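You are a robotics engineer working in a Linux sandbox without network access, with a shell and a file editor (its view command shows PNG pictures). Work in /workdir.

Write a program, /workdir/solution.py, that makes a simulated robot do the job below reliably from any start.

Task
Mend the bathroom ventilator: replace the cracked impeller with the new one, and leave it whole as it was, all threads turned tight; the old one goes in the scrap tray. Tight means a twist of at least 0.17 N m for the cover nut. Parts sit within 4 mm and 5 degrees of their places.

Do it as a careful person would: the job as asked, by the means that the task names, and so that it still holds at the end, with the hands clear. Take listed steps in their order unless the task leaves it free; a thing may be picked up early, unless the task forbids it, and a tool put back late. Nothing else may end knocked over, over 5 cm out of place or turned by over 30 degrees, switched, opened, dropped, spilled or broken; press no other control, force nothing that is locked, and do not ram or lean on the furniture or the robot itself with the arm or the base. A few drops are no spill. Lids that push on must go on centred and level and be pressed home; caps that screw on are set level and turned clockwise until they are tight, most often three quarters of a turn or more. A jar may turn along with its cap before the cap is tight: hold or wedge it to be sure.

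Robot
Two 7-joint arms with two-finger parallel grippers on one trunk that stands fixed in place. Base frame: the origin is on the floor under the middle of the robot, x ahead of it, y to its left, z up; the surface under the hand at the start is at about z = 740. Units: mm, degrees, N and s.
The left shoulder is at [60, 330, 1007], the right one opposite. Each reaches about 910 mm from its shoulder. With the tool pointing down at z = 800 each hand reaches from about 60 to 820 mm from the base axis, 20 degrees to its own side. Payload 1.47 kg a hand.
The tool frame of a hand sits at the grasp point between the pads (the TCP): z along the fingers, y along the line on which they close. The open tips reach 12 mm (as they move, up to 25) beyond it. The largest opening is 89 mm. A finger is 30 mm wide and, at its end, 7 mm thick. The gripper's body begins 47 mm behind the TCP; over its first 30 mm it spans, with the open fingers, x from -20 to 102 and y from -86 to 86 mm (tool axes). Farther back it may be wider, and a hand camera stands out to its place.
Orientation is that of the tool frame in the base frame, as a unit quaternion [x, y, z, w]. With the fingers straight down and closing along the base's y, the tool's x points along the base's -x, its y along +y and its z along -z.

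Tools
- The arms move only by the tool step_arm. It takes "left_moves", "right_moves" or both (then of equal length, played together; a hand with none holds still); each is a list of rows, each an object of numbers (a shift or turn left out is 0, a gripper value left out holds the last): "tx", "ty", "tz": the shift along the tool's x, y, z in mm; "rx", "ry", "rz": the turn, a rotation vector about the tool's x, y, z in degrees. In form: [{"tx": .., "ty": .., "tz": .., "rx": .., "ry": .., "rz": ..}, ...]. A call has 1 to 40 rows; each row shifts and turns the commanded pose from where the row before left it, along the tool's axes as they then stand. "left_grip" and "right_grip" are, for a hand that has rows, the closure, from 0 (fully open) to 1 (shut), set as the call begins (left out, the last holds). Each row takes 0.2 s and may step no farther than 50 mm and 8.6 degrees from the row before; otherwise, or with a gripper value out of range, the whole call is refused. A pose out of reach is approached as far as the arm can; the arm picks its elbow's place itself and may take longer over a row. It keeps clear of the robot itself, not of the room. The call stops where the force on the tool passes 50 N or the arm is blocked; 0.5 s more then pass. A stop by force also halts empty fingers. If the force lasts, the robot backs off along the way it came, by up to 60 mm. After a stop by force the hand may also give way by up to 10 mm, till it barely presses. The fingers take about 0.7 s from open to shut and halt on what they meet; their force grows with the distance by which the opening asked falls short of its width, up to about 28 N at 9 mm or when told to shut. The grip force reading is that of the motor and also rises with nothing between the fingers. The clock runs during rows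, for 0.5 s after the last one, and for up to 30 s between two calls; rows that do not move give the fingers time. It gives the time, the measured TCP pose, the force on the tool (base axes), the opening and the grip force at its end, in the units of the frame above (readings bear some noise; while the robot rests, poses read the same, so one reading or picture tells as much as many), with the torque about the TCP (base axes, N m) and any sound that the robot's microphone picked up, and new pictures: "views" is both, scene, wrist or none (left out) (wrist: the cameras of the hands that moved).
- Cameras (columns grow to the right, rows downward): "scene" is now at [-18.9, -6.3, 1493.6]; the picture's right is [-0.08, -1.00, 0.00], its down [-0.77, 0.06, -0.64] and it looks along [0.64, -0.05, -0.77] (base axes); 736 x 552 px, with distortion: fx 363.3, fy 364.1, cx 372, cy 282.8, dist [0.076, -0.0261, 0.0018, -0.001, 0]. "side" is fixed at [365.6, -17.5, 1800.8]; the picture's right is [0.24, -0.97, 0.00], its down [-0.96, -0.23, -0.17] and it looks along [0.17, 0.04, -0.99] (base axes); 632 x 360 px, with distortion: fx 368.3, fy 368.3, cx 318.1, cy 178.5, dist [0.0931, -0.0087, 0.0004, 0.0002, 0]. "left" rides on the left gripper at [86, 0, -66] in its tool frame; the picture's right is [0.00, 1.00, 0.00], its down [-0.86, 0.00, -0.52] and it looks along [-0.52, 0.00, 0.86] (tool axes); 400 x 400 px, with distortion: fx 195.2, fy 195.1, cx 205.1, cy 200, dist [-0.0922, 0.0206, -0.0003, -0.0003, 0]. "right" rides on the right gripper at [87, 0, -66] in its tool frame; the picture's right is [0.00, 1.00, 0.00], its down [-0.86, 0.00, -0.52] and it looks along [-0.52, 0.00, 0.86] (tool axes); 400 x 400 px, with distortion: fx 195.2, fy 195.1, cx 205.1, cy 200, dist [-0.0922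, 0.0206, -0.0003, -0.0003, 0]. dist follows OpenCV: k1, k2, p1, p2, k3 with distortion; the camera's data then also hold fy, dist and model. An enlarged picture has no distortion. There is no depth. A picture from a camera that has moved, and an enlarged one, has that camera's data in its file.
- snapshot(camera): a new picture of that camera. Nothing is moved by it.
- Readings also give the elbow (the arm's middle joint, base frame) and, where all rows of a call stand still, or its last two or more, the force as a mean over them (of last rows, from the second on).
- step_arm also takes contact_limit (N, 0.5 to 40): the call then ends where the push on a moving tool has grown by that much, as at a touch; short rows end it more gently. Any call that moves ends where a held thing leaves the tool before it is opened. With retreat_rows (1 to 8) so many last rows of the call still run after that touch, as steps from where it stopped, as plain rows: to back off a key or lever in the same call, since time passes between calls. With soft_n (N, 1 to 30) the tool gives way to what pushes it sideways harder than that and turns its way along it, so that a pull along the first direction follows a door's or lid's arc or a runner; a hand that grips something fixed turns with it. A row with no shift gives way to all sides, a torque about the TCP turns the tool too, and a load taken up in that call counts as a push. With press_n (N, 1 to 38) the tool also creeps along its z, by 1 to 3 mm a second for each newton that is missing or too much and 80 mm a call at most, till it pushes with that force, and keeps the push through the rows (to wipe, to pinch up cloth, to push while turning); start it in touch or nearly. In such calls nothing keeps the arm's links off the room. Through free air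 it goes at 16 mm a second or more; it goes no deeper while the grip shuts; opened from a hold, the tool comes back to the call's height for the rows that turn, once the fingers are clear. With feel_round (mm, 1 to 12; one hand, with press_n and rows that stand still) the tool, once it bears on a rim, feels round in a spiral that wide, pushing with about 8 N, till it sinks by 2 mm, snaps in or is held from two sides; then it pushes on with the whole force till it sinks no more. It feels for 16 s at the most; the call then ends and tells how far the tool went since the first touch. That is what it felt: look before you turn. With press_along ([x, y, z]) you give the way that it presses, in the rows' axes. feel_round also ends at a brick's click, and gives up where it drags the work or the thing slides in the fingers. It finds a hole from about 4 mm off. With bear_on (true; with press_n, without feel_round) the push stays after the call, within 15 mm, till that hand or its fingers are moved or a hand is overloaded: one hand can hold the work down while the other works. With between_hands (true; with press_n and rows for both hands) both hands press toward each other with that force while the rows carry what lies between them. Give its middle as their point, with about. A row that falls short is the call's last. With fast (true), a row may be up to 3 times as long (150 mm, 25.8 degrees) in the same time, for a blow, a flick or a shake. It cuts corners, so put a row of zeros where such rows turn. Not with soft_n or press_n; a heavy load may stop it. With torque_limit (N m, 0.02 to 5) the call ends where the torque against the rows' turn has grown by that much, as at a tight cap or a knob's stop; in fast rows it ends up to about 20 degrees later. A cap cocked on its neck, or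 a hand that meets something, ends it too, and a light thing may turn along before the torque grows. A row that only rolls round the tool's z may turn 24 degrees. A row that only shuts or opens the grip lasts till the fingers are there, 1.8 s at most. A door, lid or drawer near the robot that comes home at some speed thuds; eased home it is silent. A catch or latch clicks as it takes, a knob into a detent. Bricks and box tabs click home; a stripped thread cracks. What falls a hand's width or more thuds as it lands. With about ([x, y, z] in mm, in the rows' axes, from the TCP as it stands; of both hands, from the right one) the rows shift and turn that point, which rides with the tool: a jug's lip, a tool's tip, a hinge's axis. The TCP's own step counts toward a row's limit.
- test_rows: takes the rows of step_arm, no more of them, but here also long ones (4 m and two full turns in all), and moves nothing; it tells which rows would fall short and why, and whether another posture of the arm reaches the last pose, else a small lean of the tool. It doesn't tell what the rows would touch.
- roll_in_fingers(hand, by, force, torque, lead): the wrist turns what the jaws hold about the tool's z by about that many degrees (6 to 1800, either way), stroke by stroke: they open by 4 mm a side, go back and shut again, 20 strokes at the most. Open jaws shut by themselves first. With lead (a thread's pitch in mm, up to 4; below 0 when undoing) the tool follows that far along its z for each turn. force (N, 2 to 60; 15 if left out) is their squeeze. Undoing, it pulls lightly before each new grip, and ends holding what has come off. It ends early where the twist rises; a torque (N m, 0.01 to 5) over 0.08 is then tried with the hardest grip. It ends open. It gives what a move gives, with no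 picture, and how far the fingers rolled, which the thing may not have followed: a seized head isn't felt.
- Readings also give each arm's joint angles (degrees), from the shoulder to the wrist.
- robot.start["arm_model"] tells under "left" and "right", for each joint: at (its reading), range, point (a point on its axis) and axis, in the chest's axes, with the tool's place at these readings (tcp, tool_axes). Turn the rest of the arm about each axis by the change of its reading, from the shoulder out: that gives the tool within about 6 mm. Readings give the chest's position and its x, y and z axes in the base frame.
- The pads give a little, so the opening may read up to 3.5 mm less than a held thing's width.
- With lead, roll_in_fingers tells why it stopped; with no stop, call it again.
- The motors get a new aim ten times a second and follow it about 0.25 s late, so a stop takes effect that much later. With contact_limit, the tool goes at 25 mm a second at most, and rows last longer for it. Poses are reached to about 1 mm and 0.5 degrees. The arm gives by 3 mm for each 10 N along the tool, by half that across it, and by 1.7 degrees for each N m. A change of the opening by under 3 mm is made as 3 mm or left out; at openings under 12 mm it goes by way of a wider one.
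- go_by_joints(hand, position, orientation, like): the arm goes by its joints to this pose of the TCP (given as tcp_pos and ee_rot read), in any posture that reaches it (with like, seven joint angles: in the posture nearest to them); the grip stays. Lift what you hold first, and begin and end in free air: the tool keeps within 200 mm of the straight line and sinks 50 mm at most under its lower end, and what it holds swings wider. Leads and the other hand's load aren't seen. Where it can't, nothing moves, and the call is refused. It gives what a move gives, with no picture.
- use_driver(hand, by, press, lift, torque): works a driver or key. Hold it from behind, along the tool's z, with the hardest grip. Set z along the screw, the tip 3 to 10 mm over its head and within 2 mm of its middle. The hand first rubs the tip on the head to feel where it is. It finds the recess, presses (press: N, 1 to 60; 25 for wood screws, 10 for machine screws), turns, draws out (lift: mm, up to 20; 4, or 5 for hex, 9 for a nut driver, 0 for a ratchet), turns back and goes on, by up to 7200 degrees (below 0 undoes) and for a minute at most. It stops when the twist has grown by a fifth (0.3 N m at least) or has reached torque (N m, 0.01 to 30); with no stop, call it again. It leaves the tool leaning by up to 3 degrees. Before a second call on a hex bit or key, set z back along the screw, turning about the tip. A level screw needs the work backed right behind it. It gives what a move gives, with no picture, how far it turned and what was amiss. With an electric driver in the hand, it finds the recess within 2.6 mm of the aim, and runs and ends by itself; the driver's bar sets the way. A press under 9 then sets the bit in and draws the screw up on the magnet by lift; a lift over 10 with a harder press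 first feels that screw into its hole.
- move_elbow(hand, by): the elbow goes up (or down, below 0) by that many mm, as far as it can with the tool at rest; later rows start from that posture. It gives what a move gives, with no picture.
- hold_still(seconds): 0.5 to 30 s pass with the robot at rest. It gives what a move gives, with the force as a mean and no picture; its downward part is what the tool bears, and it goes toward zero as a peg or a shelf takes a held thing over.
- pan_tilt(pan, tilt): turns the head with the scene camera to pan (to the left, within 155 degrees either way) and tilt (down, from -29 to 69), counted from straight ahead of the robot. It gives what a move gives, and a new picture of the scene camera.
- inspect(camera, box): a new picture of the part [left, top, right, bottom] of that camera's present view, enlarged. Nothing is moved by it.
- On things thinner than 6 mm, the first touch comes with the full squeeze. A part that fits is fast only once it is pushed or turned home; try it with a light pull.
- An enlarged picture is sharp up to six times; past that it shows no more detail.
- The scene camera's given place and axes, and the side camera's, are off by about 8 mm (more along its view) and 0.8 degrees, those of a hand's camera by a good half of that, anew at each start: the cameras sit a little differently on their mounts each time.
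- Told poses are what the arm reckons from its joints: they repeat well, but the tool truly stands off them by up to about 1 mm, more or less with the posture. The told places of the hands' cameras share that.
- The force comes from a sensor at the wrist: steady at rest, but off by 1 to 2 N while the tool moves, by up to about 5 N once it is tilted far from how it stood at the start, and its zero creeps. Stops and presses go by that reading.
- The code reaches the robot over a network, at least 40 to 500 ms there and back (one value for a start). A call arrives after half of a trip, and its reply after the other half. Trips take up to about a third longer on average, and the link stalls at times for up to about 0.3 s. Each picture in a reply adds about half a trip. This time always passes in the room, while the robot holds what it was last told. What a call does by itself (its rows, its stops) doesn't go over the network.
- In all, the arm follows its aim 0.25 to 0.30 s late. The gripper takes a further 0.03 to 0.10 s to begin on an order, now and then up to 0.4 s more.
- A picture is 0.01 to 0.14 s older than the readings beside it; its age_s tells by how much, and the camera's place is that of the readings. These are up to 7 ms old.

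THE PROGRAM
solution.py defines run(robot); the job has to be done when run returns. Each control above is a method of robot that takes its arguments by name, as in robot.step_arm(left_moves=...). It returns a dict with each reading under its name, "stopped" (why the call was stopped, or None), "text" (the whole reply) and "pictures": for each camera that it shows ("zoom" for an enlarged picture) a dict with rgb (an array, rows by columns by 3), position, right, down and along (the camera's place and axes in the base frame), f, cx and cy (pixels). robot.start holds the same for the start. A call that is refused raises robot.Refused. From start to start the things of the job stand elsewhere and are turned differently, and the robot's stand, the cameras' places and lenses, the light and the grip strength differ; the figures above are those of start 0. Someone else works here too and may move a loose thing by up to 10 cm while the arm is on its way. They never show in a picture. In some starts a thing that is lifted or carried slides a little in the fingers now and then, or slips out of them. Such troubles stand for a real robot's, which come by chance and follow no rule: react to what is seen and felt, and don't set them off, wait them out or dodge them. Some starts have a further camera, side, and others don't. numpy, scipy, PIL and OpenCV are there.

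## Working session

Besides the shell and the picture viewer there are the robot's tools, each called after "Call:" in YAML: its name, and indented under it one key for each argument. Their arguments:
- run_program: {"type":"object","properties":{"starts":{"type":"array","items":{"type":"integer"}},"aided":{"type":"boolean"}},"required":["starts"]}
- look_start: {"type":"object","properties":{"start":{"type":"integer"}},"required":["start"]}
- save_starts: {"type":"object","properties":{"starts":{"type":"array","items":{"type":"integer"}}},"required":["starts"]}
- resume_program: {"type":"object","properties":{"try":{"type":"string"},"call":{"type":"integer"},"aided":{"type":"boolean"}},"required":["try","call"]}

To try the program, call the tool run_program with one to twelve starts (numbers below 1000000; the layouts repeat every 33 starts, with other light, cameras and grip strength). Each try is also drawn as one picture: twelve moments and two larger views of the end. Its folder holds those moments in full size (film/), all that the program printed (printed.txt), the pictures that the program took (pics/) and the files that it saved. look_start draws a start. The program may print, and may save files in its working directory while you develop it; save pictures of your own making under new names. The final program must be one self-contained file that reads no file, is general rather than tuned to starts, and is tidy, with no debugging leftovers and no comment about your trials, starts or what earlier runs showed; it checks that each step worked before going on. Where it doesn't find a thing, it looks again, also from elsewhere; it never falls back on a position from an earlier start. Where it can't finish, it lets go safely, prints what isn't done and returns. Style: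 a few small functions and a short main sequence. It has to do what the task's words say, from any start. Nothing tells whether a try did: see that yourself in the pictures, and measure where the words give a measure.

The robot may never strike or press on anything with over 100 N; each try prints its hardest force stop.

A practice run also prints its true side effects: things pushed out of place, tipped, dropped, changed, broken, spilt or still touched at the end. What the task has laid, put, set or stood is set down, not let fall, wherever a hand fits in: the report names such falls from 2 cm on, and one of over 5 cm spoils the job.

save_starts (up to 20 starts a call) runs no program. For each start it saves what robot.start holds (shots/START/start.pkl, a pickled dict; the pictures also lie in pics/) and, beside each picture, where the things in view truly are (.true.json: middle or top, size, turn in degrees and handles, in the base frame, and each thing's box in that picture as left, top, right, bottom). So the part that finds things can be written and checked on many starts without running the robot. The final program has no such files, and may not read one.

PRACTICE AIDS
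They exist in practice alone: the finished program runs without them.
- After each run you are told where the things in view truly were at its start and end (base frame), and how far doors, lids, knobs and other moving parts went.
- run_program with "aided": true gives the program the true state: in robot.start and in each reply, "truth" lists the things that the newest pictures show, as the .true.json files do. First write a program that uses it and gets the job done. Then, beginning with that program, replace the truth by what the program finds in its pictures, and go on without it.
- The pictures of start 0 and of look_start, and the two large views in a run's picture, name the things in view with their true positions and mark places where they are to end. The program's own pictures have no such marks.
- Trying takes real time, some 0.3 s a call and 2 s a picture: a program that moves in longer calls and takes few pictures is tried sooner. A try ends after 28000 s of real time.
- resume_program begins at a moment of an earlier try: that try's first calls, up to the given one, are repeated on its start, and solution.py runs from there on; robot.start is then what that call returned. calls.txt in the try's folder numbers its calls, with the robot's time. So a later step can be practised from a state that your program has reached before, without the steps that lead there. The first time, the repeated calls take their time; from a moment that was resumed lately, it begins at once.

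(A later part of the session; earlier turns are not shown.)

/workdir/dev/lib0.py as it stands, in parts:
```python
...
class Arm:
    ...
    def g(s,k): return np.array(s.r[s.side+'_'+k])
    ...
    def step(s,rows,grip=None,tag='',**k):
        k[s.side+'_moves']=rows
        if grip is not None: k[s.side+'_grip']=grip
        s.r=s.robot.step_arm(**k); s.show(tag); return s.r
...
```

Call:
run_program:
  starts: [0]
  aided: true

```text
start 0: the program ran to its end; ended at 109 s after 16 calls; force stops 0; side effects: none; picture: runs/004_start0/film.png
truly, at the start (base frame, mm): new impeller middle [461.0, -47.0, 762.0], turned 14.0 degrees; inlet ring middle [645.0, 90.0, 814.0], turned -90.0 degrees; dust filter middle [645.0, 90.0, 829.0], turned -90.0 degrees; louvred cover middle [645.0, 90.0, 836.0], turned -90.0 degrees; cover nut middle [586.0, 149.0, 855.0], turned -90.0 degrees; cover nut middle [704.0, 31.0, 855.0], turned -90.0 degrees; scrap top [555.0, -250.0, 753.0], turned -90.0 degrees; letter box lock of flat 5 middle [412.0, -510.0, 1115.0], turned to 0.0 degrees (shut 0.0, open 90.0); letter box door of flat 6 middle [242.0, -496.0, 1132.0], turned to 0.0 degrees (shut 0.0, open 88.0); letter flap of flat 6 middle [242.0, -496.0, 1165.0], turned to -0.0 degrees (shut 0.0, open 80.0); letter flap of flat 8 middle [242.0, -496.0, 1040.0], turned to -0.0 degrees (shut 0.0, open 80.0); letter box door of flat 8 middle [242.0, -496.0, 1007.0], turned to 0.0 degrees (shut 0.0, open 88.0); letter box door of flat 5 middle [512.0, -496.0, 1132.0], turned to 0.0 degrees (shut 0.0, open 88.0); letter box lock of flat 7 middle [412.0, -510.0, 990.0], turned to 0.0 degrees (shut 0.0, open 90.0); letter flap of flat 5 middle [512.0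, -496.0, 1165.0], turned to -0.0 degrees (shut 0.0, open 80.0); letter flap of flat 7 middle [512.0, -496.0, 1040.0], turned to -0.0 degrees (shut 0.0, open 80.0)
truly, at the end (base frame, mm): new impeller middle [461.0, -47.0, 762.0], turned 14.0 degrees; inlet ring middle [645.0, 90.0, 814.0], turned -90.0 degrees; dust filter middle [645.0, 90.0, 829.0], turned -90.0 degrees; louvred cover middle [645.0, 90.0, 836.0], turned -90.0 degrees; cover nut middle [586.0, 149.0, 858.0], turned 22.0 degrees; cover nut middle [704.0, 31.0, 855.0], turned -90.0 degrees; scrap top [555.0, -250.0, 753.0], turned -90.0 degrees; ventilator housing middle [645.0, 84.0, 807.0], turned -90.0 degrees; work board middle [615.0, 90.0, 744.0], turned -90.0 degrees; leaflet middle [891.0, 79.0, 873.0], turned -90.0 degrees; letter box lock of flat 5 middle [412.0, -510.0, 1115.0], turned to 0.0 degrees (shut 0.0, open 90.0); letter box door of flat 6 middle [242.0, -496.0, 1132.0], turned to 0.0 degrees (shut 0.0, open 88.0); letter flap of flat 6 middle [242.0, -496.0, 1165.0], turned to -0.0 degrees (shut 0.0, open 80.0); letter flap of flat 8 middle [242.0, -496.0, 1040.0], turned to -0.0 degrees (shut 0.0, open 80.0); letter box door of flat 8 middle [242.0, -496.0, 1007.0], turned to 0.0 degrees (shut 0.0, open 88.0); letter box door of flat 5 middle [512.0, -496.0, 1132.0], turned to 0.0 degrees (shut 0.0, open 88.0)
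truly, parts that move: letter box lock of flat 5 turns from 0 (shut) to 90 (open) degrees: 0 at the start, 0 to 0 on the way, 0 at the end; letter box door of flat 6 turns from 0 (shut) to 88 (open) degrees: 0 at the start, 0 to 0 on the way, 0 at the end; letter flap of flat 6 turns from 0 (shut) to 80 (open) degrees: -0 at the start, -0 to -0 on the way, -0 at the end; letter flap of flat 8 turns from 0 (shut) to 80 (open) degrees: -0 at the start, -0 to -0 on the way, -0 at the end; letter box door of flat 8 turns from 0 (shut) to 88 (open) degrees: 0 at the start, 0 to 0 on the way, 0 at the end; letter box door of flat 5 turns from 0 (shut) to 88 (open) degrees: 0 at the start, 0 to 0 on the way, 0 at the end; letter box lock of flat 7 turns from 0 (shut) to 90 (open) degrees: 0 at the start, 0 to 0 on the way, 0 at the end; letter flap of flat 5 turns from 0 (shut) to 80 (open) degrees: -0 at the start, -0 to -0 on the way, -0 at the end
size': [150.0, 150.0, 54.0], 'yaw': -90.0, 'tilt': 0, 'foot_top_z': [809.0, 863.0]}
    {'name': 'cover nut', 'centre': [586.0, 149.0, 856.0], 'size': [25.0, 24.0, 16.0], 'yaw': -87.0, 'tilt': 0, 'foot_top_z': [848.0, 864.0]}
    {'name': 'cover nut', 'centre': [704.0, 31.0, 855.0], 'size': [25.0, 24.0, 16.0], 'yaw': -90.0, 'tilt': 0, 'foot_top_z': [847.0, 863.0]}
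    {'name': 'scrap', 'top': [555.0, -250.0, 753.0], 'size': [124.0, 124.0], 'yaw': -90.0}
    {'name': 'ventilator housing', 'centre': [645.0, 84.0, 807.0], 'size': [162.0, 150.0, 116.0], 'yaw': -90.0, 'tilt': 0, 'foot_top_z': [749.0, 865.0]}
    {'name': 'work board', 'centre': [615.0, 90.0, 744.0], 'size': [860.0, 330.0, 9.0], 'yaw': -90.0, 'tilt': 0, 'foot_top_z': [740.0, 749.0]}
    {'name': 'leaflet', 'centre': [891.0, 79.0, 873.0], 'size': [420.0, 193.0, 265.0], 'yaw': -90.0, 'tilt': 0, 'foot_top_z': [740.0, 1005.0]}
roll_in_fingers t 109.1 [586.2 149.3 876.9] eul [ -0.25   0.2  -13.55] F [-0.1 -0.2  0. ] T [ 0.04 -0.01  0.  ] w 35.6 gf 0.1 q [ 51.  26. -37. 103.  19.  57. 173.] None ['fingers rolled: -830.0', 'strokes: 6']
    {'name': 'new impeller', 'centre': [461.0, -47.0, 762.0], 'size': [87.0, 89.0, 26.0], 'yaw': 14.0, 'tilt': 0, 'foot_top_z': [749.0, 775.0]}
    {'name': 'inlet ring', 'centre': [645.0, 90.0, 814.0], 'size': [112.0, 112.0, 18.0], 'yaw': -90.0, 'tilt': 0, 'foot_top_z': [805.0, 823.0]}
    {'name': 'dust filter', 'centre': [645.0, 90.0, 829.0], 'size': [102.0, 102.0, 20.0], 'yaw': -90.0, 'tilt': 0, 'foot_top_z': [819.0, 839.0]}
    {'name': 'louvred cover', 'centre': [645.0, 90.0, 836.0], 'size': [150.0, 150.0, 54.0], 'yaw': -90.0, 'tilt': 0, 'foot_top_z': [809.0, 863.0]}
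    {'name': 'cover nut', 'centre': [586.0, 149.0, 858.0], 'size': [25.0, 24.0, 16.0], 'yaw': 22.0, 'tilt': 0, 'foot_top_z': [850.0, 866.0]}
    {'name': 'cover nut', 'centre': [704.0, 31.0, 855.0], 'size': [25.0, 24.0, 16.0], 'yaw': -90.0, 'tilt': 0, 'foot_top_z': [847.0, 863.0]}
    {'name': 'scrap', 'top': [555.0, -250.0, 753.0], 'size': [124.0, 124.0], 'yaw': -90.0}
    {'name': 'ventilator housing', 'centre': [645.0, 84.0, 807.0], 'size': [162.0, 150.0, 116.0], 'yaw': -90.0, 'tilt': 0, 'foot_top_z': [749.0, 865.0]}
    {'name': 'work board', 'centre': [615.0, 90.0, 744.0], 'size': [860.0, 330.0, 9.0], 'yaw': -90.0, 'tilt': 0, 'foot_top_z': [740.0, 749.0]}
    {'name': 'leaflet', 'centre': [891.0, 79.0, 873.0], 'size': [420.0, 193.0, 265.0], 'yaw': -90.0, 'tilt': 0, 'foot_top_z': [740.0, 1005.0]}
```

```bash
cd /workdir; cat $(ls -d runs/* | tail -1)/printed.txt | grep -v -e "'work" -e "'leaf" -e "'inlet" -e "'dust" | cut -c1-600
```

```text
move[586 149 930] t 3.0 [585.8 148.8 930.6] eul [ 0.02 -0.26 44.92] F [-0.1 -0.1 -0.2] T [ 0.01 -0.01  0.  ] w 39.7 gf 0.1 q [  47.   21.  -33.  100.   12.   63. -124.] None []
move[586 149 873] t 6.0 [585.5 148.5 872.7] eul [-0.23  0.34 45.03] F [ 0.1 -0.2 -0.1] T [0.03 0.01 0.  ] w 39.7 gf 0.1 q [  47.   25.  -32.  104.   17.   55. -127.] None []
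 t 7.5 [585.4 148.8 873.1] eul [-0.12  0.3  45.03] F [-1.4  0.6  1.6] T [0.11 0.17 0.07] w 24.3 gf 28.0 q [  47.   25.  -32.  104.   17.   56. -127.] None []
 t 9.6 [585.5 148.8 873. ] eul [-0.12  0.3  45.03] F [-3.9  2.3  3. ] T [0.11 0.03 0.  ] w 24.3 gf 27.4 q [  47.   25.  -32.  104.   17.   56. -127.] None []
 t 10.4 [585.8 149.  873. ] eul [ 0.14  0.32 46.92] F [-3.6  2.9  2.4] T [ 0.03  0.04 -0.05] w 24.3 gf 28.4 q [  47.   26.  -33.  104.   17.   56. -125.] None []
 t 11.3 [585.9 149.2 872.7] eul [ 0.14  0.31 49.13] F [-1.7  2.3  1.6] T [ 0.   -0.02 -0.02] w 24.3 gf 28.5 q [  48.   26.  -33.  104.   17.   56. -123.] None []
 t 12.1 [586.  149.3 872.7] eul [ 0.2   0.16 50.67] F [-1.6  2.3  1.6] T [ 0.   -0.01 -0.1 ] w 24.0 gf 28.0 q [  48.   26.  -33.  104.   17.   56. -122.] None []
 t 13.0 [586.  149.3 872.7] eul [ 0.2   0.15 52.57] F [-1.4  2.4  2. ] T [ 0.    0.01 -0.14] w 24.0 gf 27.9 q [  48.   26.  -33.  104.   17.   56. -120.] None []
 t 13.9 [586.  149.3 872.7] eul [ 0.21  0.14 60.77] F [-2.3  3.3  3.2] T [-0.04  0.11 -0.06] w 24.0 gf 28.0 q [  49.   26.  -34.  104.   18.   56. -112.] None []
 t 15.5 [586.  149.3 872.7] eul [ 0.21  0.15 56.21] F [0.8 0.5 0. ] T [ 0.13  0.08 -0.11] w 24.0 gf 27.9 q [  48.   26.  -33.  104.   17.   56. -116.] stopped in row 4 (left hand): the torque grew by the amount asked; the commanded pose is now the measured one []
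 t 16.8 [586.  149.3 872.6] eul [ 0.16  0.3  56.46] F [-1.7  0.9  0.9] T [-0.14 -0.18  0.07] w 24.0 gf 28.7 q [  48.   26.  -33.  104.   17.   56. -116.] None []
 t 18.1 [586.  149.3 872.6] eul [ 0.16  0.3  56.46] F [-0.2  0.1 -0.1] T [-0.01 -0.02  0.01] w 35.6 gf 0.2 q [  48.   26.  -33.  104.   17.   56. -116.] None []
roll_in_fingers t 43.4 [586.2 149.5 874.1] eul [  -0.27   -0.51 -123.79] F [ 0.1  0.1 -0.1] T [0.   0.01 0.  ] w 35.6 gf 0.0 q [ 59.  31. -48. 103.  27.  59.  58.] None ['fingers rolled: -360.0', 'strokes: 3']
    {'name': 'new impeller', 'centre': [461.0, -47.0, 762.0], 'size': [87.0, 89.0, 26.0], 'yaw': 14.0, 'tilt': 0, 'foot_top_z': [749.0, 775.0]}
    {'name': 'louvred cover', 'centre': [645.0, 90.0, 836.0], 'size': [150.0, 150.0, 54.0], 'yaw': -90.0, 'tilt': 0, 'foot_top_z': [809.0, 863.0]}
    {'name': 'cover nut', 'centre': [586.0, 149.0, 856.0], 'size': [25.0, 24.0, 16.0], 'yaw': -87.0, 'tilt': 0, 'foot_top_z': [848.0, 864.0]}
    {'name': 'cover nut', 'centre': [704.0, 31.0, 855.0], 'size': [25.0, 24.0, 16.0], 'yaw': -90.0, 'tilt': 0, 'foot_top_z': [847.0, 863.0]}
    {'name': 'scrap', 'top': [555.0, -250.0, 753.0], 'size': [124.0, 124.0], 'yaw': -90.0}
    {'name': 'ventilator housing', 'centre': [645.0, 84.0, 807.0], 'size': [162.0, 150.0, 116.0], 'yaw': -90.0, 'tilt': 0, 'foot_top_z': [749.0, 865.0]}
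roll_in_fingers t 109.1 [586.2 149.3 876.9] eul [ -0.25   0.2  -13.55] F [-0.1 -0.2  0. ] T [ 0.04 -0.01  0.  ] w 35.6 gf 0.1 q [ 51.  26. -37. 103.  19.  57. 173.] None ['fingers rolled: -830.0', 'strokes: 6']
    {'name': 'new impeller', 'centre': [461.0, -47.0, 762.0], 'size': [87.0, 89.0, 26.0], 'yaw': 14.0, 'tilt': 0, 'foot_top_z': [749.0, 775.0]}
    {'name': 'louvred cover', 'centre': [645.0, 90.0, 836.0], 'size': [150.0, 150.0, 54.0], 'yaw': -90.0, 'tilt': 0, 'foot_top_z': [809.0, 863.0]}
    {'name': 'cover nut', 'centre': [586.0, 149.0, 858.0], 'size': [25.0, 24.0, 16.0], 'yaw': 22.0, 'tilt': 0, 'foot_top_z': [850.0, 866.0]}
    {'name': 'cover nut', 'centre': [704.0, 31.0, 855.0], 'size': [25.0, 24.0, 16.0], 'yaw': -90.0, 'tilt': 0, 'foot_top_z': [847.0, 863.0]}
    {'name': 'scrap', 'top': [555.0, -250.0, 753.0], 'size': [124.0, 124.0], 'yaw': -90.0}
    {'name': 'ventilator housing', 'centre': [645.0, 84.0, 807.0], 'size': [162.0, 150.0, 116.0], 'yaw': -90.0, 'tilt': 0, 'foot_top_z': [749.0, 865.0]}
```

```bash
cd /workdir; cat > dev/p.sh <<'E'
#!/bin/bash
cd /workdir; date; d=$(ls -d runs/* | tail -1); echo $d; cut -c1-${1:-330} $d/printed.txt
E
chmod +x dev/p.sh; cat >> dev/lib0.py <<'E'
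def showtruth(r,*names):
    for t in r.get('truth',[]):
        if not t['name'].startswith(('letter','work','leaf')) and (not names or any(n in t['name'] for n in names)): print('   ',*t.values())
E
cat > dev/e3.py <<'E'
def run(robot):
    L=Arm(robot,'left')
    for i in range(8):
        q7=L.g('joint angles')[6]
        n=int(np.ceil((q7+160)/24))
        L.step([{'rz':(q7+160)/n}]*n)
        L.step([{}],grip=1)
        try: L.step([{'rz':-320/14,'tz':-320/360/14}]*14)
        except robot.Refused as e:
            print(e); L.step([{'tz':-320/360}]+[{'rz':-320/14}]*14)
        L.step([{'tz':-2.5},{},{}])
        if L.g('contact_force')[2]>-3: break
        L.step([{'tz':2.5}])
        L.step([{}],grip=0.62)
    L.step([{'tz':-3}]*8,views='wrist'); showtruth(L.r,'nut')
    robot.inspect(camera='left',box=[150,180,270,300])
    print(' '*1900)
E
cat dev/lib0.py dev/e3.py > solution.py
```

```text
(no output)
```

Call:
resume_program:
  try: "runs/004_start0"
  call: 15
  aided: true

```text
start 0: the program ran to its end; ended at 155 s after 24 calls; force stops 0; side effects: xf nut0 is still touched; picture: runs/005_start0/film.png
truly, at the start (base frame, mm): new impeller middle [461.0, -47.0, 762.0], turned 14.0 degrees; inlet ring middle [645.0, 90.0, 814.0], turned -90.0 degrees; dust filter middle [645.0, 90.0, 829.0], turned -90.0 degrees; louvred cover middle [645.0, 90.0, 836.0], turned -90.0 degrees; cover nut middle [586.0, 149.0, 855.0], turned -90.0 degrees; cover nut middle [704.0, 31.0, 855.0], turned -90.0 degrees; scrap top [555.0, -250.0, 753.0], turned -90.0 degrees; letter box lock of flat 5 middle [412.0, -510.0, 1115.0], turned to 0.0 degrees (shut 0.0, open 90.0); letter box door of flat 6 middle [242.0, -496.0, 1132.0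], turned to 0.0 degrees (shut 0.0, open 88.0); letter flap of flat 6 middle [242.0, -496.0, 1165.0], turned to -0.0 degrees (shut 0.0, open 80.0); letter flap of flat 8 middle [242.0, -496.0, 1040.0], turned to -0.0 degrees (shut 0.0, open 80.0); letter box door of flat 8 middle [242.0, -496.0, 1007.0], turned to 0.0 degrees (shut 0.0, open 88.0); letter box door of flat 5 middle [512.0, -496.0, 1132.0], turned to 0.0 degrees (shut 0.0, open 88.0); letter box lock of flat 7 middle [412.0, -510.0, 990.0], turned to 0.0 degrees (shut 0.0, open 90.0); letter flap of flat 5 middle [512.0, -496.0, 1165.0], turned to -0.0 degrees (shut 0.0, open 80.0); letter flap of flat 7 middle [512.0, -496.0, 1040.0], turned to -0.0 degrees (shut 0.0, open 80.0)
truly, at the end (base frame, mm): new impeller middle [461.0, -47.0, 762.0], turned 14.0 degrees; inlet ring middle [645.0, 90.0, 814.0], turned -90.0 degrees; dust filter middle [645.0, 90.0, 829.0], turned -90.0 degrees; louvred cover middle [645.0, 90.0, 836.0], turned -90.0 degrees; cover nut middle [586.0, 149.0, 889.0], turned -138.0 degrees; cover nut middle [704.0, 31.0, 855.0], turned -90.0 degrees; scrap top [555.0, -250.0, 753.0], turned -90.0 degrees; ventilator housing middle [645.0, 84.0, 807.0], turned -90.0 degrees; work board middle [615.0, 90.0, 744.0], turned -90.0 degrees; leaflet middle [891.0, 79.0, 873.0], turned -90.0 degrees; letter box lock of flat 5 middle [412.0, -510.0, 1115.0], turned to 0.0 degrees (shut 0.0, open 90.0); letter box door of flat 6 middle [242.0, -496.0, 1132.0], turned to 0.0 degrees (shut 0.0, open 88.0); letter flap of flat 6 middle [242.0, -496.0, 1165.0], turned to -0.0 degrees (shut 0.0, open 80.0); letter flap of flat 8 middle [242.0, -496.0, 1040.0], turned to -0.0 degrees (shut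 0.0, open 80.0); letter box door of flat 8 middle [242.0, -496.0, 1007.0], turned to 0.0 degrees (shut 0.0, open 88.0); letter box door of flat 5 middle [512.0, -496.0, 1132.0], turned to 0.0 degrees (shut 0.0, open 88.0)
truly, parts that move: letter box lock of flat 5 turns from 0 (shut) to 90 (open) degrees: 0 at the start, 0 to 0 on the way, 0 at the end; letter box door of flat 6 turns from 0 (shut) to 88 (open) degrees: 0 at the start, 0 to 0 on the way, 0 at the end; letter flap of flat 6 turns from 0 (shut) to 80 (open) degrees: -0 at the start, -0 to -0 on the way, -0 at the end; letter flap of flat 8 turns from 0 (shut) to 80 (open) degrees: -0 at the start, -0 to -0 on the way, -0 at the end; letter box door of flat 8 turns from 0 (shut) to 88 (open) degrees: 0 at the start, 0 to 0 on the way, 0 at the end; letter box door of flat 5 turns from 0 (shut) to 88 (open) degrees: 0 at the start, 0 to 0 on the way, 0 at the end; letter box lock of flat 7 turns from 0 (shut) to 90 (open) degrees: 0 at the start, 0 to 0 on the way, 0 at the end; letter flap of flat 5 turns from 0 (shut) to 80 (open) degrees: -0 at the start, -0 to -0 on the way, -0 at the end
 eul [ -0.14   0.08 -28.38] F [ 0.  -0.2 -0.4] T [0.03 0.   0.01] w 24.0 gf 27.9 q [ 47.  24. -32. 103.  16.  57. 160.] None []
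 t 152.6 [586.1 148.8 884.7] eul [ -0.14   0.08 -28.6 ] F [ 0.2 -0.1 -0.6] T [0.01 0.02 0.  ] w 24.0 gf 27.8 q [ 47.  24. -32. 103.  15.  57. 160.] None []
 t 154.8 [586.4 149.4 909.2] eul [ -0.14   0.08 -28.6 ] F [-0.1  0.  -0.5] T [ 0.01 -0.01  0.  ] w 24.0 gf 27.5 q [ 47.  23. -33. 101.  14.  60. 161.] None []
    cover nut [586.0, 149.0, 889.0] [25.0, 24.0, 16.0] -138.0 0 [881.0, 897.0]
    cover nut [704.0, 31.0, 855.0] [25.0, 24.0, 16.0] -90.0 0 [847.0, 863.0]
```

```bash
/workdir/dev/p.sh
```

```text
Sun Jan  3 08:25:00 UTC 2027
runs/005_start0
 t 112.5 [586.3 149.6 877. ] eul [-0.09  0.24 13.1 ] F [ 0.1  0.3 -0.4] T [-0.02  0.01  0.  ] w 35.6 gf 0.0 q [   6.   22.   15.  104.   -7.   55. -144.] None []
 t 113.8 [586.3 149.5 877.4] eul [-0.09  0.24 13.21] F [ 1.1 -0.4  0.4] T [ 0.03 -0.02 -0.01] w 24.3 gf 27.6 q [   6.   22.   15.  104.   -7.   55. -144.] None []
 t 117.3 [586.4 149.2 878.1] eul [ -0.33  -0.08 -26.6 ] F [-0.4  0.2 -0.4] T [ 0.   -0.04  0.01] w 24.3 gf 27.4 q [ 48.  25. -33. 104.  16.  56. 161.] None []
 t 118.5 [586.2 149.  878.1] eul [ -0.33  -0.08 -26.71] F [ 0.9 -1.  -6.9] T [ 0.02 -0.09  0.03] w 24.3 gf 27.8 q [ 48.  25. -33. 104.  16.  56. 161.] None []
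 t 119.4 [586.2 149.  878.1] eul [ -0.33  -0.08 -26.82] F [-1.4 -1.4 -2.4] T [0.02 0.   0.02] w 24.3 gf 27.7 q [ 47.  25. -33. 104.  16.  56. 161.] None []
 t 120.5 [586.3 149.  878.3] eul [ -0.31  -0.19 -26.82] F [-0.4 -0.1  0. ] T [ 0.01 -0.06  0.01] w 33.2 gf 0.1 q [ 48.  25. -33. 104.  16.  56. 161.] None []
 t 123.9 [585.9 149.1 878.6] eul [-0.1   0.13 11.93] F [-0.1 -0.3 -0.2] T [ 0.04 -0.01  0.01] w 33.2 gf 0.0 q [   4.   22.   17.  104.   -8.   55. -144.] None []
 t 125.0 [585.9 149.2 878.6] eul [ 0.01  0.11 12.05] F [-0.1 -0.6  0. ] T [ 0.06 -0.02  0.01] w 24.3 gf 28.0 q [   4.   22.   17.  104.   -8.   55. -144.] None []
 t 128.5 [585.8 149.4 879.4] eul [  0.     0.   -27.66] F [ 0.  -0.1 -0.2] T [-0.01  0.02  0.01] w 24.3 gf 28.2 q [ 48.  25. -33. 104.  16.  56. 161.] None []
 t 129.7 [585.7 149.3 879.4] eul [  0.     0.   -27.77] F [ 2.2 -0.7 -5.8] T [-0.05 -0.1   0.03] w 24.3 gf 28.0 q [ 48.  25. -33. 104.  16.  56. 160.] None []
 t 130.6 [585.7 149.3 879.4] eul [  0.     0.   -27.77] F [-0.3 -0.1 -0.8] T [ 0.02 -0.01  0.02] w 24.3 gf 28.0 q [ 48.  25. -33. 104.  16.  56. 160.] None []
 t 131.7 [586.  149.2 879.9] eul [  0.03  -0.11 -27.77] F [-0.2 -0.2  0. ] T [ 0.03 -0.04  0.  ] w 34.0 gf 0.0 q [ 48.  25. -33. 103.  16.  56. 160.] None []
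 t 135.1 [585.8 149.8 879.4] eul [ 0.02  0.23 11.59] F [-0.3  0.  -0.3] T [ 0.   -0.04  0.01] w 34.0 gf 0.0 q [   5.   22.   16.  104.   -7.   55. -145.] None []
 t 136.2 [585.9 149.6 879.6] eul [ 0.02  0.23 11.71] F [-0.4 -0.3  0.1] T [ 0.01 -0.03 -0.01] w 24.0 gf 28.2 q [   5.   22.   16.  104.   -7.   55. -145.] None []
 t 139.7 [586.2 149.1 880.6] eul [ -0.14   0.08 -27.88] F [-0.4 -0.3 -2.2] T [ 0.08 -0.18  0.02] w 24.0 gf 27.8 q [ 47.  25. -32. 103.  16.  56. 161.] None []
 t 141.1 [586.4 148.9 881.1] eul [ -0.28   0.17 -28.02] F [ 1.2 -1.3 -6.2] T [ 0.01 -0.05  0.02] w 24.0 gf 28.0 q [ 47.  25. -32. 103.  16.  57. 160.] None []
 t 142.0 [586.  148.9 880.8] eul [ -0.17   0.19 -28.02] F [-2.4 -0.1 -2. ] T [ 0.07 -0.06  0.01] w 24.0 gf 28.1 q [ 47.  25. -32. 103.  16.  57. 161.] None []
 t 143.1 [586.5 149.1 882. ] eul [ -0.25   0.06 -28.02] F [ 0.  -0.4 -0.3] T [0.06 0.   0.  ] w 34.0 gf 0.0 q [ 47.  25. -32. 103.  16.  57. 161.] None []
 t 146.7 [586.4 148.8 881.5] eul [ 0.01  0.11 11.14] F [ 0.   0.2 -0.4] T [-0.02  0.    0.  ] w 34.0 gf 0.2 q [   6.   22.   15.  103.   -7.   55. -146.] None []
 t 147.7 [586.1 149.4 881. ] eul [ 0.02  0.23 11.25] F [-0.8  1.3 -0.3] T [ 0.01  0.02 -0.01] w 24.0 gf 27.8 q [   6.   22.   15.  104.   -7.   56. -145.] None []
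 t 151.3 [586.  148.8 882.8] eul [ -0.14   0.08 -28.38] F [ 0.  -0.2 -0.4] T [0.03 0.   0.01] w 24.0 gf 27.9 q [ 47.  24. -32. 103.  16.  57. 160.] None []
 t 152.6 [586.1 148.8 884.7] eul [ -0.14   0.08 -28.6 ] F [ 0.2 -0.1 -0.6] T [0.01 0.02 0.  ] w 24.0 gf 27.8 q [ 47.  24. -32. 103.  15.  57. 160.] None []
 t 154.8 [586.4 149.4 909.2] eul [ -0.14   0.08 -28.6 ] F [-0.1  0.  -0.5] T [ 0.01 -0.01  0.  ] w 24.0 gf 27.5 q [ 47.  23. -33. 101.  14.  60. 161.] None []
    cover nut [586.0, 149.0, 889.0] [25.0, 24.0, 16.0] -138.0 0 [881.0, 897.0]
    cover nut [704.0, 31.0, 855.0] [25.0, 24.0, 16.0] -90.0 0 [847.0, 863.0]
                                                                                                                                                                                                                                                                                                                                          
```

```bash
cd /workdir; cat > dev/lib1.py <<'E'
import numpy as np, cv2, json
from scipy.spatial.transform import Rotation as Rot
np.set_printoptions(precision=2,suppress=True,linewidth=200)
DOWN=Rot.from_quat([0,1,0,0])
TIP=np.array([0,0,24.])
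UP=np.array([0,0,1.])
def attitude(yaw,tilt): return Rot.from_rotvec([*tilt,0],degrees=True)*Rot.from_euler('z',yaw,degrees=True)*DOWN
def pose(p,yaw=90,tilt=(0,0)): return np.array([*p,yaw,*tilt],float)
class Hand:
    def __init__(s,robot,side,yaw=0):
        s.robot,s.side,s.r=robot,side,robot.start
        s.shoulder=np.array([60,330. if side=='left' else -330.,1007])
        s.aim=np.zeros(6)
        q7=s.g('joint angles')[6]
        s.aim[3]=s.heading(s.g('tcp_pos'))+(q7+180)*(1 if side=='left' else -1)
        s.aim=s.measured()
    def g(s,k): return np.array(s.r[s.side+'_'+k])
    def heading(s,p): return np.degrees(np.arctan2(p[1]-s.shoulder[1],p[0]-s.shoulder[0]))
    def measured(s):
        R=Rot.from_quat(s.g('ee_rot')); up=-R.apply(UP)
        ax=np.cross(UP,up); tilt=ax/max(np.linalg.norm(ax),1e-9)*np.arccos(min(up[2],1))
        yaw=(Rot.from_rotvec(-tilt)*R*DOWN.inv()).as_rotvec(degrees=True)[2]
        return pose(s.g('tcp_pos')+R.apply(TIP),s.aim[3]+(yaw-s.aim[3]+180)%360-180,np.degrees(tilt[:2]))
    def show(s,tag=''):
        extra=[l for l in s.r['text'].split('\n') if not l.startswith(('left_','right_','left joints','right joints','stopped','chest','head','clock'))]
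        print(tag,s.r['clock'],s.measured().round(1),'err',(s.measured()-s.aim)[:4].round(1),'F',s.g('contact_force'),'T',s.g('wrist_torque'),'w',s.g('gripper_width'),s.g('grip_force'),'q',s.g('joint angles').astype(int),'el',s.g('elbow').astype(int),(s.r['stopped'] or '')[:90],extra or '')
    def play(s,poses,width=None,tag='',**k):
        if width is not None: k[s.side+'_grip']=float(np.clip(1-width/88.8,0,1))
        for i in range(0,len(poses),40):
            rows=[]
            for b in poses[i:i+40]:
                a=s.aim; Ra,Rb=attitude(a[3],a[4:]),attitude(b[3],b[4:])
                t=Ra.inv().apply(b[:3]-Rb.apply(TIP)-a[:3])+TIP
                rows.append(dict(zip(('tx','ty','tz','rx','ry','rz'),np.round([*t,*(Ra.inv()*Rb).as_rotvec(degrees=True)],5).tolist())))
                s.aim=np.array(b,float)
            s.r=s.robot.step_arm(**{s.side+'_moves':rows},**k); s.show(tag)
            if s.r['stopped']:
                s.aim=s.measured(); return False
        return True
    def line(s,*goals,step=40,start=None):
        out=[]; a=s.aim if start is None else start
        for b in goals:
            b=np.r_[b,a[len(b):]]; d=b-a
            roll=np.allclose(d[[0,1,4,5]],0) and np.allclose(a[4:],0)
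            n=int(np.ceil(max(np.linalg.norm(d[:3])/step,np.linalg.norm(d[3:])/(23.9 if roll else 8.3),1)))
            out+=[a+d*i/n for i in range(1,n+1)]; a=b
        return out
    def move(s,*goals,step=40,**k): return s.play(s.line(*goals,step=step),**k)
    def rest(s,n=1,**k): return s.play([s.aim]*n,**k)
    def settle(s):
        goal=s.aim; s.aim=s.measured(); s.play([goal],tag='settle')
    def zoom(s,box): return s.robot.inspect(camera=s.side,box=box)
def truth(r,name): return [t for t in r.get('truth',[]) if t['name']==name]
def showtruth(r,*names):
    for t in r.get('truth',[]):
        if not t['name'].startswith(('letter','work','leaf')) and (not names or any(n in t['name'] for n in names)): print('   ',*t.values())
def stroke_range(H,p):
    D=np.hypot(*(p-H.shoulder)[:2])
    if D<=712: return 0,160
    lean=22
    return lean,np.degrees(np.arccos((D-703)/(247*np.sin(np.radians(lean)))))
def nut_pose(H,p,lean,a):
    h=np.radians(H.heading(p)+a)
    return pose(p+UP*12*np.tan(np.radians(lean)),H.heading(p)+185+a if not lean else H.heading(p)+180+a,lean*np.array([np.sin(h),-np.cos(h)]))
def undo(H,p,fast=False):
    lean,half=stroke_range(H,p); print('lean',lean,half)
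    p=np.array([p[0],p[1],848.5])
    H.move(nut_pose(H,p+UP*50,lean,-half),width=42,views='wrist')
    H.settle()
    H.move(nut_pose(H,p+UP*18,lean,-half))
    H.move(nut_pose(H,p,lean,-half),contact_limit=5,views='wrist')
    turned=0
    n=int(np.ceil(2*half/(8.5 if lean else 23.9)))
    while turned<3000:
        H.play([nut_pose(H,p+UP*(turned+a)/360,lean,a-half) for a in np.linspace(0,2*half,n+1)],width=0,tag='turn')
        turned+=2*half
        if turned>2150:
            H.play([H.aim+[0,0,3,0,0,0]]*3,tag='pull %d'%turned)
            if H.g('contact_force')[2]>-3.5: break
        m=int(np.ceil(n/2.9)) if fast else n
        back=[nut_pose(H,p+UP*turned/360,lean,a) for a in np.linspace(half,-half,m+1)]
        if turned>2150: H.play(back[:1])
        aim=H.aim
        try: H.play(back,width=36,tag='back',**({'fast':True} if fast else {}))
        except H.robot.Refused as e:
            print(e); fast=False; H.aim=aim
            H.play([nut_pose(H,p+UP*turned/360,lean,a) for a in np.linspace(half,-half,n+1)],width=36,tag='back')
    H.move(H.aim[:3]+UP*14,step=5)
    H.move(H.aim[:3]+UP*20,views='wrist');showtruth(H.r,'nut')
def park(H,xy,z,w=45):
    H.move([*xy,H.aim[2]],[*xy,z+12])
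    H.move([*xy,z-12],contact_limit=3,step=3,tag='touch')
    H.rest(width=w)
    H.move(H.aim[:3]+UP*40,views='wrist')
    H.zoom([130,150,290,310])
    H.move([*xy,900])
E
cat > dev/e4.py <<'E'
def run(robot):
    H=Hand(robot,'left')
    c=np.array(truth(robot.start,'louvred cover')[0]['centre']);c[2]=0
    H.move(pose([450,250,920]))
    undo(H,c+[-59,59,848.5],True)
    park(H,c[:2]+[-120,220],750)
    undo(H,c+[59,-59,848.5],True)
    park(H,c[:2]+[-50,220],750)
    H.move(pose(c+UP*900),width=60,views='wrist');H.settle()
    H.move(c+UP*870)
    H.move(c+UP*849,contact_limit=5)
    H.rest(width=0,views='wrist')
    H.move(c+UP*915,step=10,views='wrist');showtruth(H.r)
    park(H,[340,330],740+40,60)
    H.move(pose(c+UP*900),views='wrist');showtruth(H.r)
    H.zoom([100,100,310,310])
    robot.snapshot(camera='scene')
    print(' '*1900)
E
cat dev/lib1.py dev/e4.py > solution.py
```

```text
(no output)
```

Call:
run_program:
  starts: [0,13]
  aided: true

```text
start 0: the program ran to its end; ended at 175 s after 70 calls; force stops 0; side effects: none; picture: runs/006_start0/film.png
truly, at the start (base frame, mm): new impeller middle [461.0, -47.0, 762.0], turned 14.0 degrees; inlet ring middle [645.0, 90.0, 814.0], turned -90.0 degrees; dust filter middle [645.0, 90.0, 829.0], turned -90.0 degrees; louvred cover middle [645.0, 90.0, 836.0], turned -90.0 degrees; cover nut middle [586.0, 149.0, 855.0], turned -90.0 degrees; cover nut middle [704.0, 31.0, 855.0], turned -90.0 degrees; scrap top [555.0, -250.0, 753.0], turned -90.0 degrees; letter box lock of flat 5 middle [412.0, -510.0, 1115.0], turned to 0.0 degrees (shut 0.0, open 90.0); letter box door of flat 6 middle [242.0, -496.0, 1132.0], turned to 0.0 degrees (shut 0.0, open 88.0);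 letter flap of flat 6 middle [242.0, -496.0, 1165.0], turned to -0.0 degrees (shut 0.0, open 80.0); letter flap of flat 8 middle [242.0, -496.0, 1040.0], turned to -0.0 degrees (shut 0.0, open 80.0); letter box door of flat 8 middle [242.0, -496.0, 1007.0], turned to 0.0 degrees (shut 0.0, open 88.0); letter box door of flat 5 middle [512.0, -496.0, 1132.0], turned to 0.0 degrees (shut 0.0, open 88.0); letter box lock of flat 7 middle [412.0, -510.0, 990.0], turned to 0.0 degrees (shut 0.0, open 90.0); letter flap of flat 5 middle [512.0, -496.0, 1165.0], turned to -0.0 degrees (shut 0.0, open 80.0); letter flap of flat 7 middle [512.0, -496.0, 1040.0], turned to -0.0 degrees (shut 0.0, open 80.0)
truly, at the end (base frame, mm): new impeller middle [461.0, -47.0, 762.0], turned 14.0 degrees; inlet ring middle [640.0, 90.0, 814.0], turned -87.0 degrees; dust filter middle [640.0, 90.0, 829.0], turned -87.0 degrees; louvred cover middle [340.0, 331.0, 767.0], turned -87.0 degrees; cover nut middle [525.0, 311.0, 757.0], turned -20.0 degrees; cover nut middle [576.0, 306.0, 757.0], turned -21.0 degrees; scrap top [555.0, -250.0, 753.0], turned -90.0 degrees; ventilator housing middle [639.0, 84.0, 807.0], turned -87.0 degrees; work board middle [615.0, 90.0, 744.0], turned -90.0 degrees; leaflet middle [891.0, 79.0, 873.0], turned -90.0 degrees; letter box lock of flat 5 middle [412.0, -510.0, 1115.0], turned to 0.0 degrees (shut 0.0, open 90.0); letter box door of flat 6 middle [242.0, -496.0, 1132.0], turned to 0.0 degrees (shut 0.0, open 88.0); letter flap of flat 6 middle [242.0, -496.0, 1165.0], turned to -0.0 degrees (shut 0.0, open 80.0); letter flap of flat 8 middle [242.0, -496.0, 1040.0], turned to -0.0 degrees (shut 0.0, open 80.0); letter box door of flat 8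 middle [242.0, -496.0, 1007.0], turned to 0.0 degrees (shut 0.0, open 88.0); letter box door of flat 5 middle [512.0, -496.0, 1132.0], turned to 0.0 degrees (shut 0.0, open 88.0)
truly, parts that move: letter box lock of flat 5 turns from 0 (shut) to 90 (open) degrees: 0 at the start, 0 to 0 on the way, 0 at the end; letter box door of flat 6 turns from 0 (shut) to 88 (open) degrees: 0 at the start, 0 to 0 on the way, 0 at the end; letter flap of flat 6 turns from 0 (shut) to 80 (open) degrees: -0 at the start, -0 to -0 on the way, -0 at the end; letter flap of flat 8 turns from 0 (shut) to 80 (open) degrees: -0 at the start, -0 to -0 on the way, -0 at the end; letter box door of flat 8 turns from 0 (shut) to 88 (open) degrees: 0 at the start, 0 to 0 on the way, 0 at the end; letter box door of flat 5 turns from 0 (shut) to 88 (open) degrees: 0 at the start, 0 to 0 on the way, 0 at the end; letter box lock of flat 7 turns from 0 (shut) to 90 (open) degrees: 0 at the start, 0 to 0 on the way, 0 at the end; letter flap of flat 5 turns from 0 (shut) to 80 (open) degrees: -0 at the start, -0 to -0 on the way, -0 at the end
-47.0, 762.0] [87.0, 89.0, 26.0] 14.0 0 [749.0, 775.0]
    inlet ring [640.0, 90.0, 814.0] [112.0, 112.0, 18.0] -87.0 0 [805.0, 823.0]
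    dust filter [640.0, 90.0, 829.0] [102.0, 102.0, 20.0] -87.0 0 [819.0, 839.0]
    louvred cover [340.0, 331.0, 767.0] [150.0, 150.0, 54.0] -87.0 0 [740.0, 794.0]
    cover nut [525.0, 311.0, 757.0] [25.0, 24.0, 16.0] -20.0 0 [749.0, 765.0]
    cover nut [576.0, 306.0, 757.0] [25.0, 24.0, 16.0] -21.0 0 [749.0, 765.0]
    scrap [555.0, -250.0, 753.0] [124.0, 124.0] -90.0
    ventilator housing [639.0, 84.0, 807.0] [162.0, 150.0, 116.0] -87.0 0 [749.0, 865.0]

start 13: the program ran to its end; ended at 277 s after 95 calls; force stops 0; side effects: none; picture: runs/006_start13/film.png
truly, at the start (base frame, mm): new impeller middle [520.0, -37.0, 762.0], turned -104.0 degrees; inlet ring middle [695.0, 90.0, 814.0], turned -90.0 degrees; dust filter middle [695.0, 90.0, 829.0], turned -90.0 degrees; louvred cover middle [695.0, 90.0, 836.0], turned -90.0 degrees; cover nut middle [636.0, 149.0, 855.0], turned -90.0 degrees; cover nut middle [754.0, 31.0, 855.0], turned -90.0 degrees; scrap top [605.0, -250.0, 753.0], turned -90.0 degrees; letter box lock of flat 7 middle [462.0, -510.0, 990.0], turned to 0.0 degrees (shut 0.0, open 90.0); letter flap of flat 8 middle [292.0, -496.0, 1040.0], turned to -0.0 degrees (shut 0.0, open 80.0); letter box lock of flat 5 middle [462.0, -510.0, 1115.0], turned to 0.0 degrees (shut 0.0, open 90.0); letter box door of flat 8 middle [292.0, -496.0, 1007.0], turned to 0.0 degrees (shut 0.0, open 88.0); letter flap of flat 7 middle [562.0, -496.0, 1040.0], turned to -0.0 degrees (shut 0.0, open 80.0); letter box door of flat 7 middle [562.0, -496.0, 1007.0], turned to 0.0 degrees (shut 0.0, open 88.0); letter box door of flat 6 middle [292.0, -496.0, 1132.0], turned to 0.0 degrees (shut 0.0, open 88.0); letter box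 door of flat 5 middle [562.0, -496.0, 1132.0], turned to 0.0 degrees (shut 0.0, open 88.0); scrap tray middle [605.0, -250.0, 762.0], turned -90.0 degrees
truly, at the end (base frame, mm): new impeller middle [520.0, -37.0, 762.0], turned -104.0 degrees; inlet ring middle [697.0, 95.0, 814.0], turned -87.0 degrees; dust filter middle [697.0, 96.0, 829.0], turned -87.0 degrees; louvred cover middle [341.0, 337.0, 767.0], turned -87.0 degrees; cover nut middle [574.0, 310.0, 757.0], turned -17.0 degrees; cover nut middle [644.0, 316.0, 757.0], turned -71.0 degrees; scrap top [605.0, -250.0, 753.0], turned -90.0 degrees; ventilator housing middle [697.0, 88.0, 807.0], turned -87.0 degrees; work board middle [665.0, 90.0, 744.0], turned -90.0 degrees; leaflet middle [935.0, 90.0, 873.0], turned -90.0 degrees; letter box lock of flat 7 middle [462.0, -510.0, 990.0], turned to 0.0 degrees (shut 0.0, open 90.0); letter flap of flat 8 middle [292.0, -496.0, 1040.0], turned to -0.0 degrees (shut 0.0, open 80.0); letter box lock of flat 5 middle [462.0, -510.0, 1115.0], turned to 0.0 degrees (shut 0.0, open 90.0); letter box door of flat 8 middle [292.0, -496.0, 1007.0], turned to 0.0 degrees (shut 0.0, open 88.0); letter flap of flat 7 middle [562.0, -496.0, 1040.0], turned to -0.0 degrees (shut 0.0, open 80.0); letter box door of flat 7 middle [562.0, -496.0, 1007.0], turned to 0.0 degrees (shut 0.0, open 88.0)
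truly, parts that move: letter box lock of flat 7 turns from 0 (shut) to 90 (open) degrees: 0 at the start, 0 to 0 on the way, 0 at the end; letter flap of flat 8 turns from 0 (shut) to 80 (open) degrees: -0 at the start, -0 to -0 on the way, -0 at the end; letter box lock of flat 5 turns from 0 (shut) to 90 (open) degrees: 0 at the start, 0 to 0 on the way, 0 at the end; letter box door of flat 8 turns from 0 (shut) to 88 (open) degrees: 0 at the start, 0 to 0 on the way, 0 at the end; letter flap of flat 7 turns from 0 (shut) to 80 (open) degrees: -0 at the start, -0 to -0 on the way, -0 at the end; letter box door of flat 7 turns from 0 (shut) to 88 (open) degrees: 0 at the start, 0 to 0 on the way, 0 at the end; letter box door of flat 6 turns from 0 (shut) to 88 (open) degrees: 0 at the start, 0 to 0 on the way, 0 at the end; letter box door of flat 5 turns from 0 (shut) to 88 (open) degrees: 0 at the start, 0 to 0 on the way, 0 at the end
7.0, 762.0] [87.0, 89.0, 26.0] -104.0 0 [749.0, 775.0]
    inlet ring [697.0, 95.0, 814.0] [112.0, 112.0, 18.0] -87.0 0 [805.0, 823.0]
    dust filter [697.0, 96.0, 829.0] [102.0, 102.0, 20.0] -87.0 0 [819.0, 839.0]
    louvred cover [341.0, 337.0, 767.0] [150.0, 150.0, 54.0] -87.0 0 [740.0, 794.0]
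    cover nut [574.0, 310.0, 757.0] [25.0, 24.0, 16.0] -17.0 0 [749.0, 765.0]
    cover nut [644.0, 316.0, 757.0] [25.0, 24.0, 16.0] -71.0 0 [749.0, 765.0]
    scrap [605.0, -250.0, 753.0] [124.0, 124.0] -90.0
    ventilator housing [697.0, 88.0, 807.0] [162.0, 150.0, 116.0] -87.0 0 [749.0, 865.0]
```

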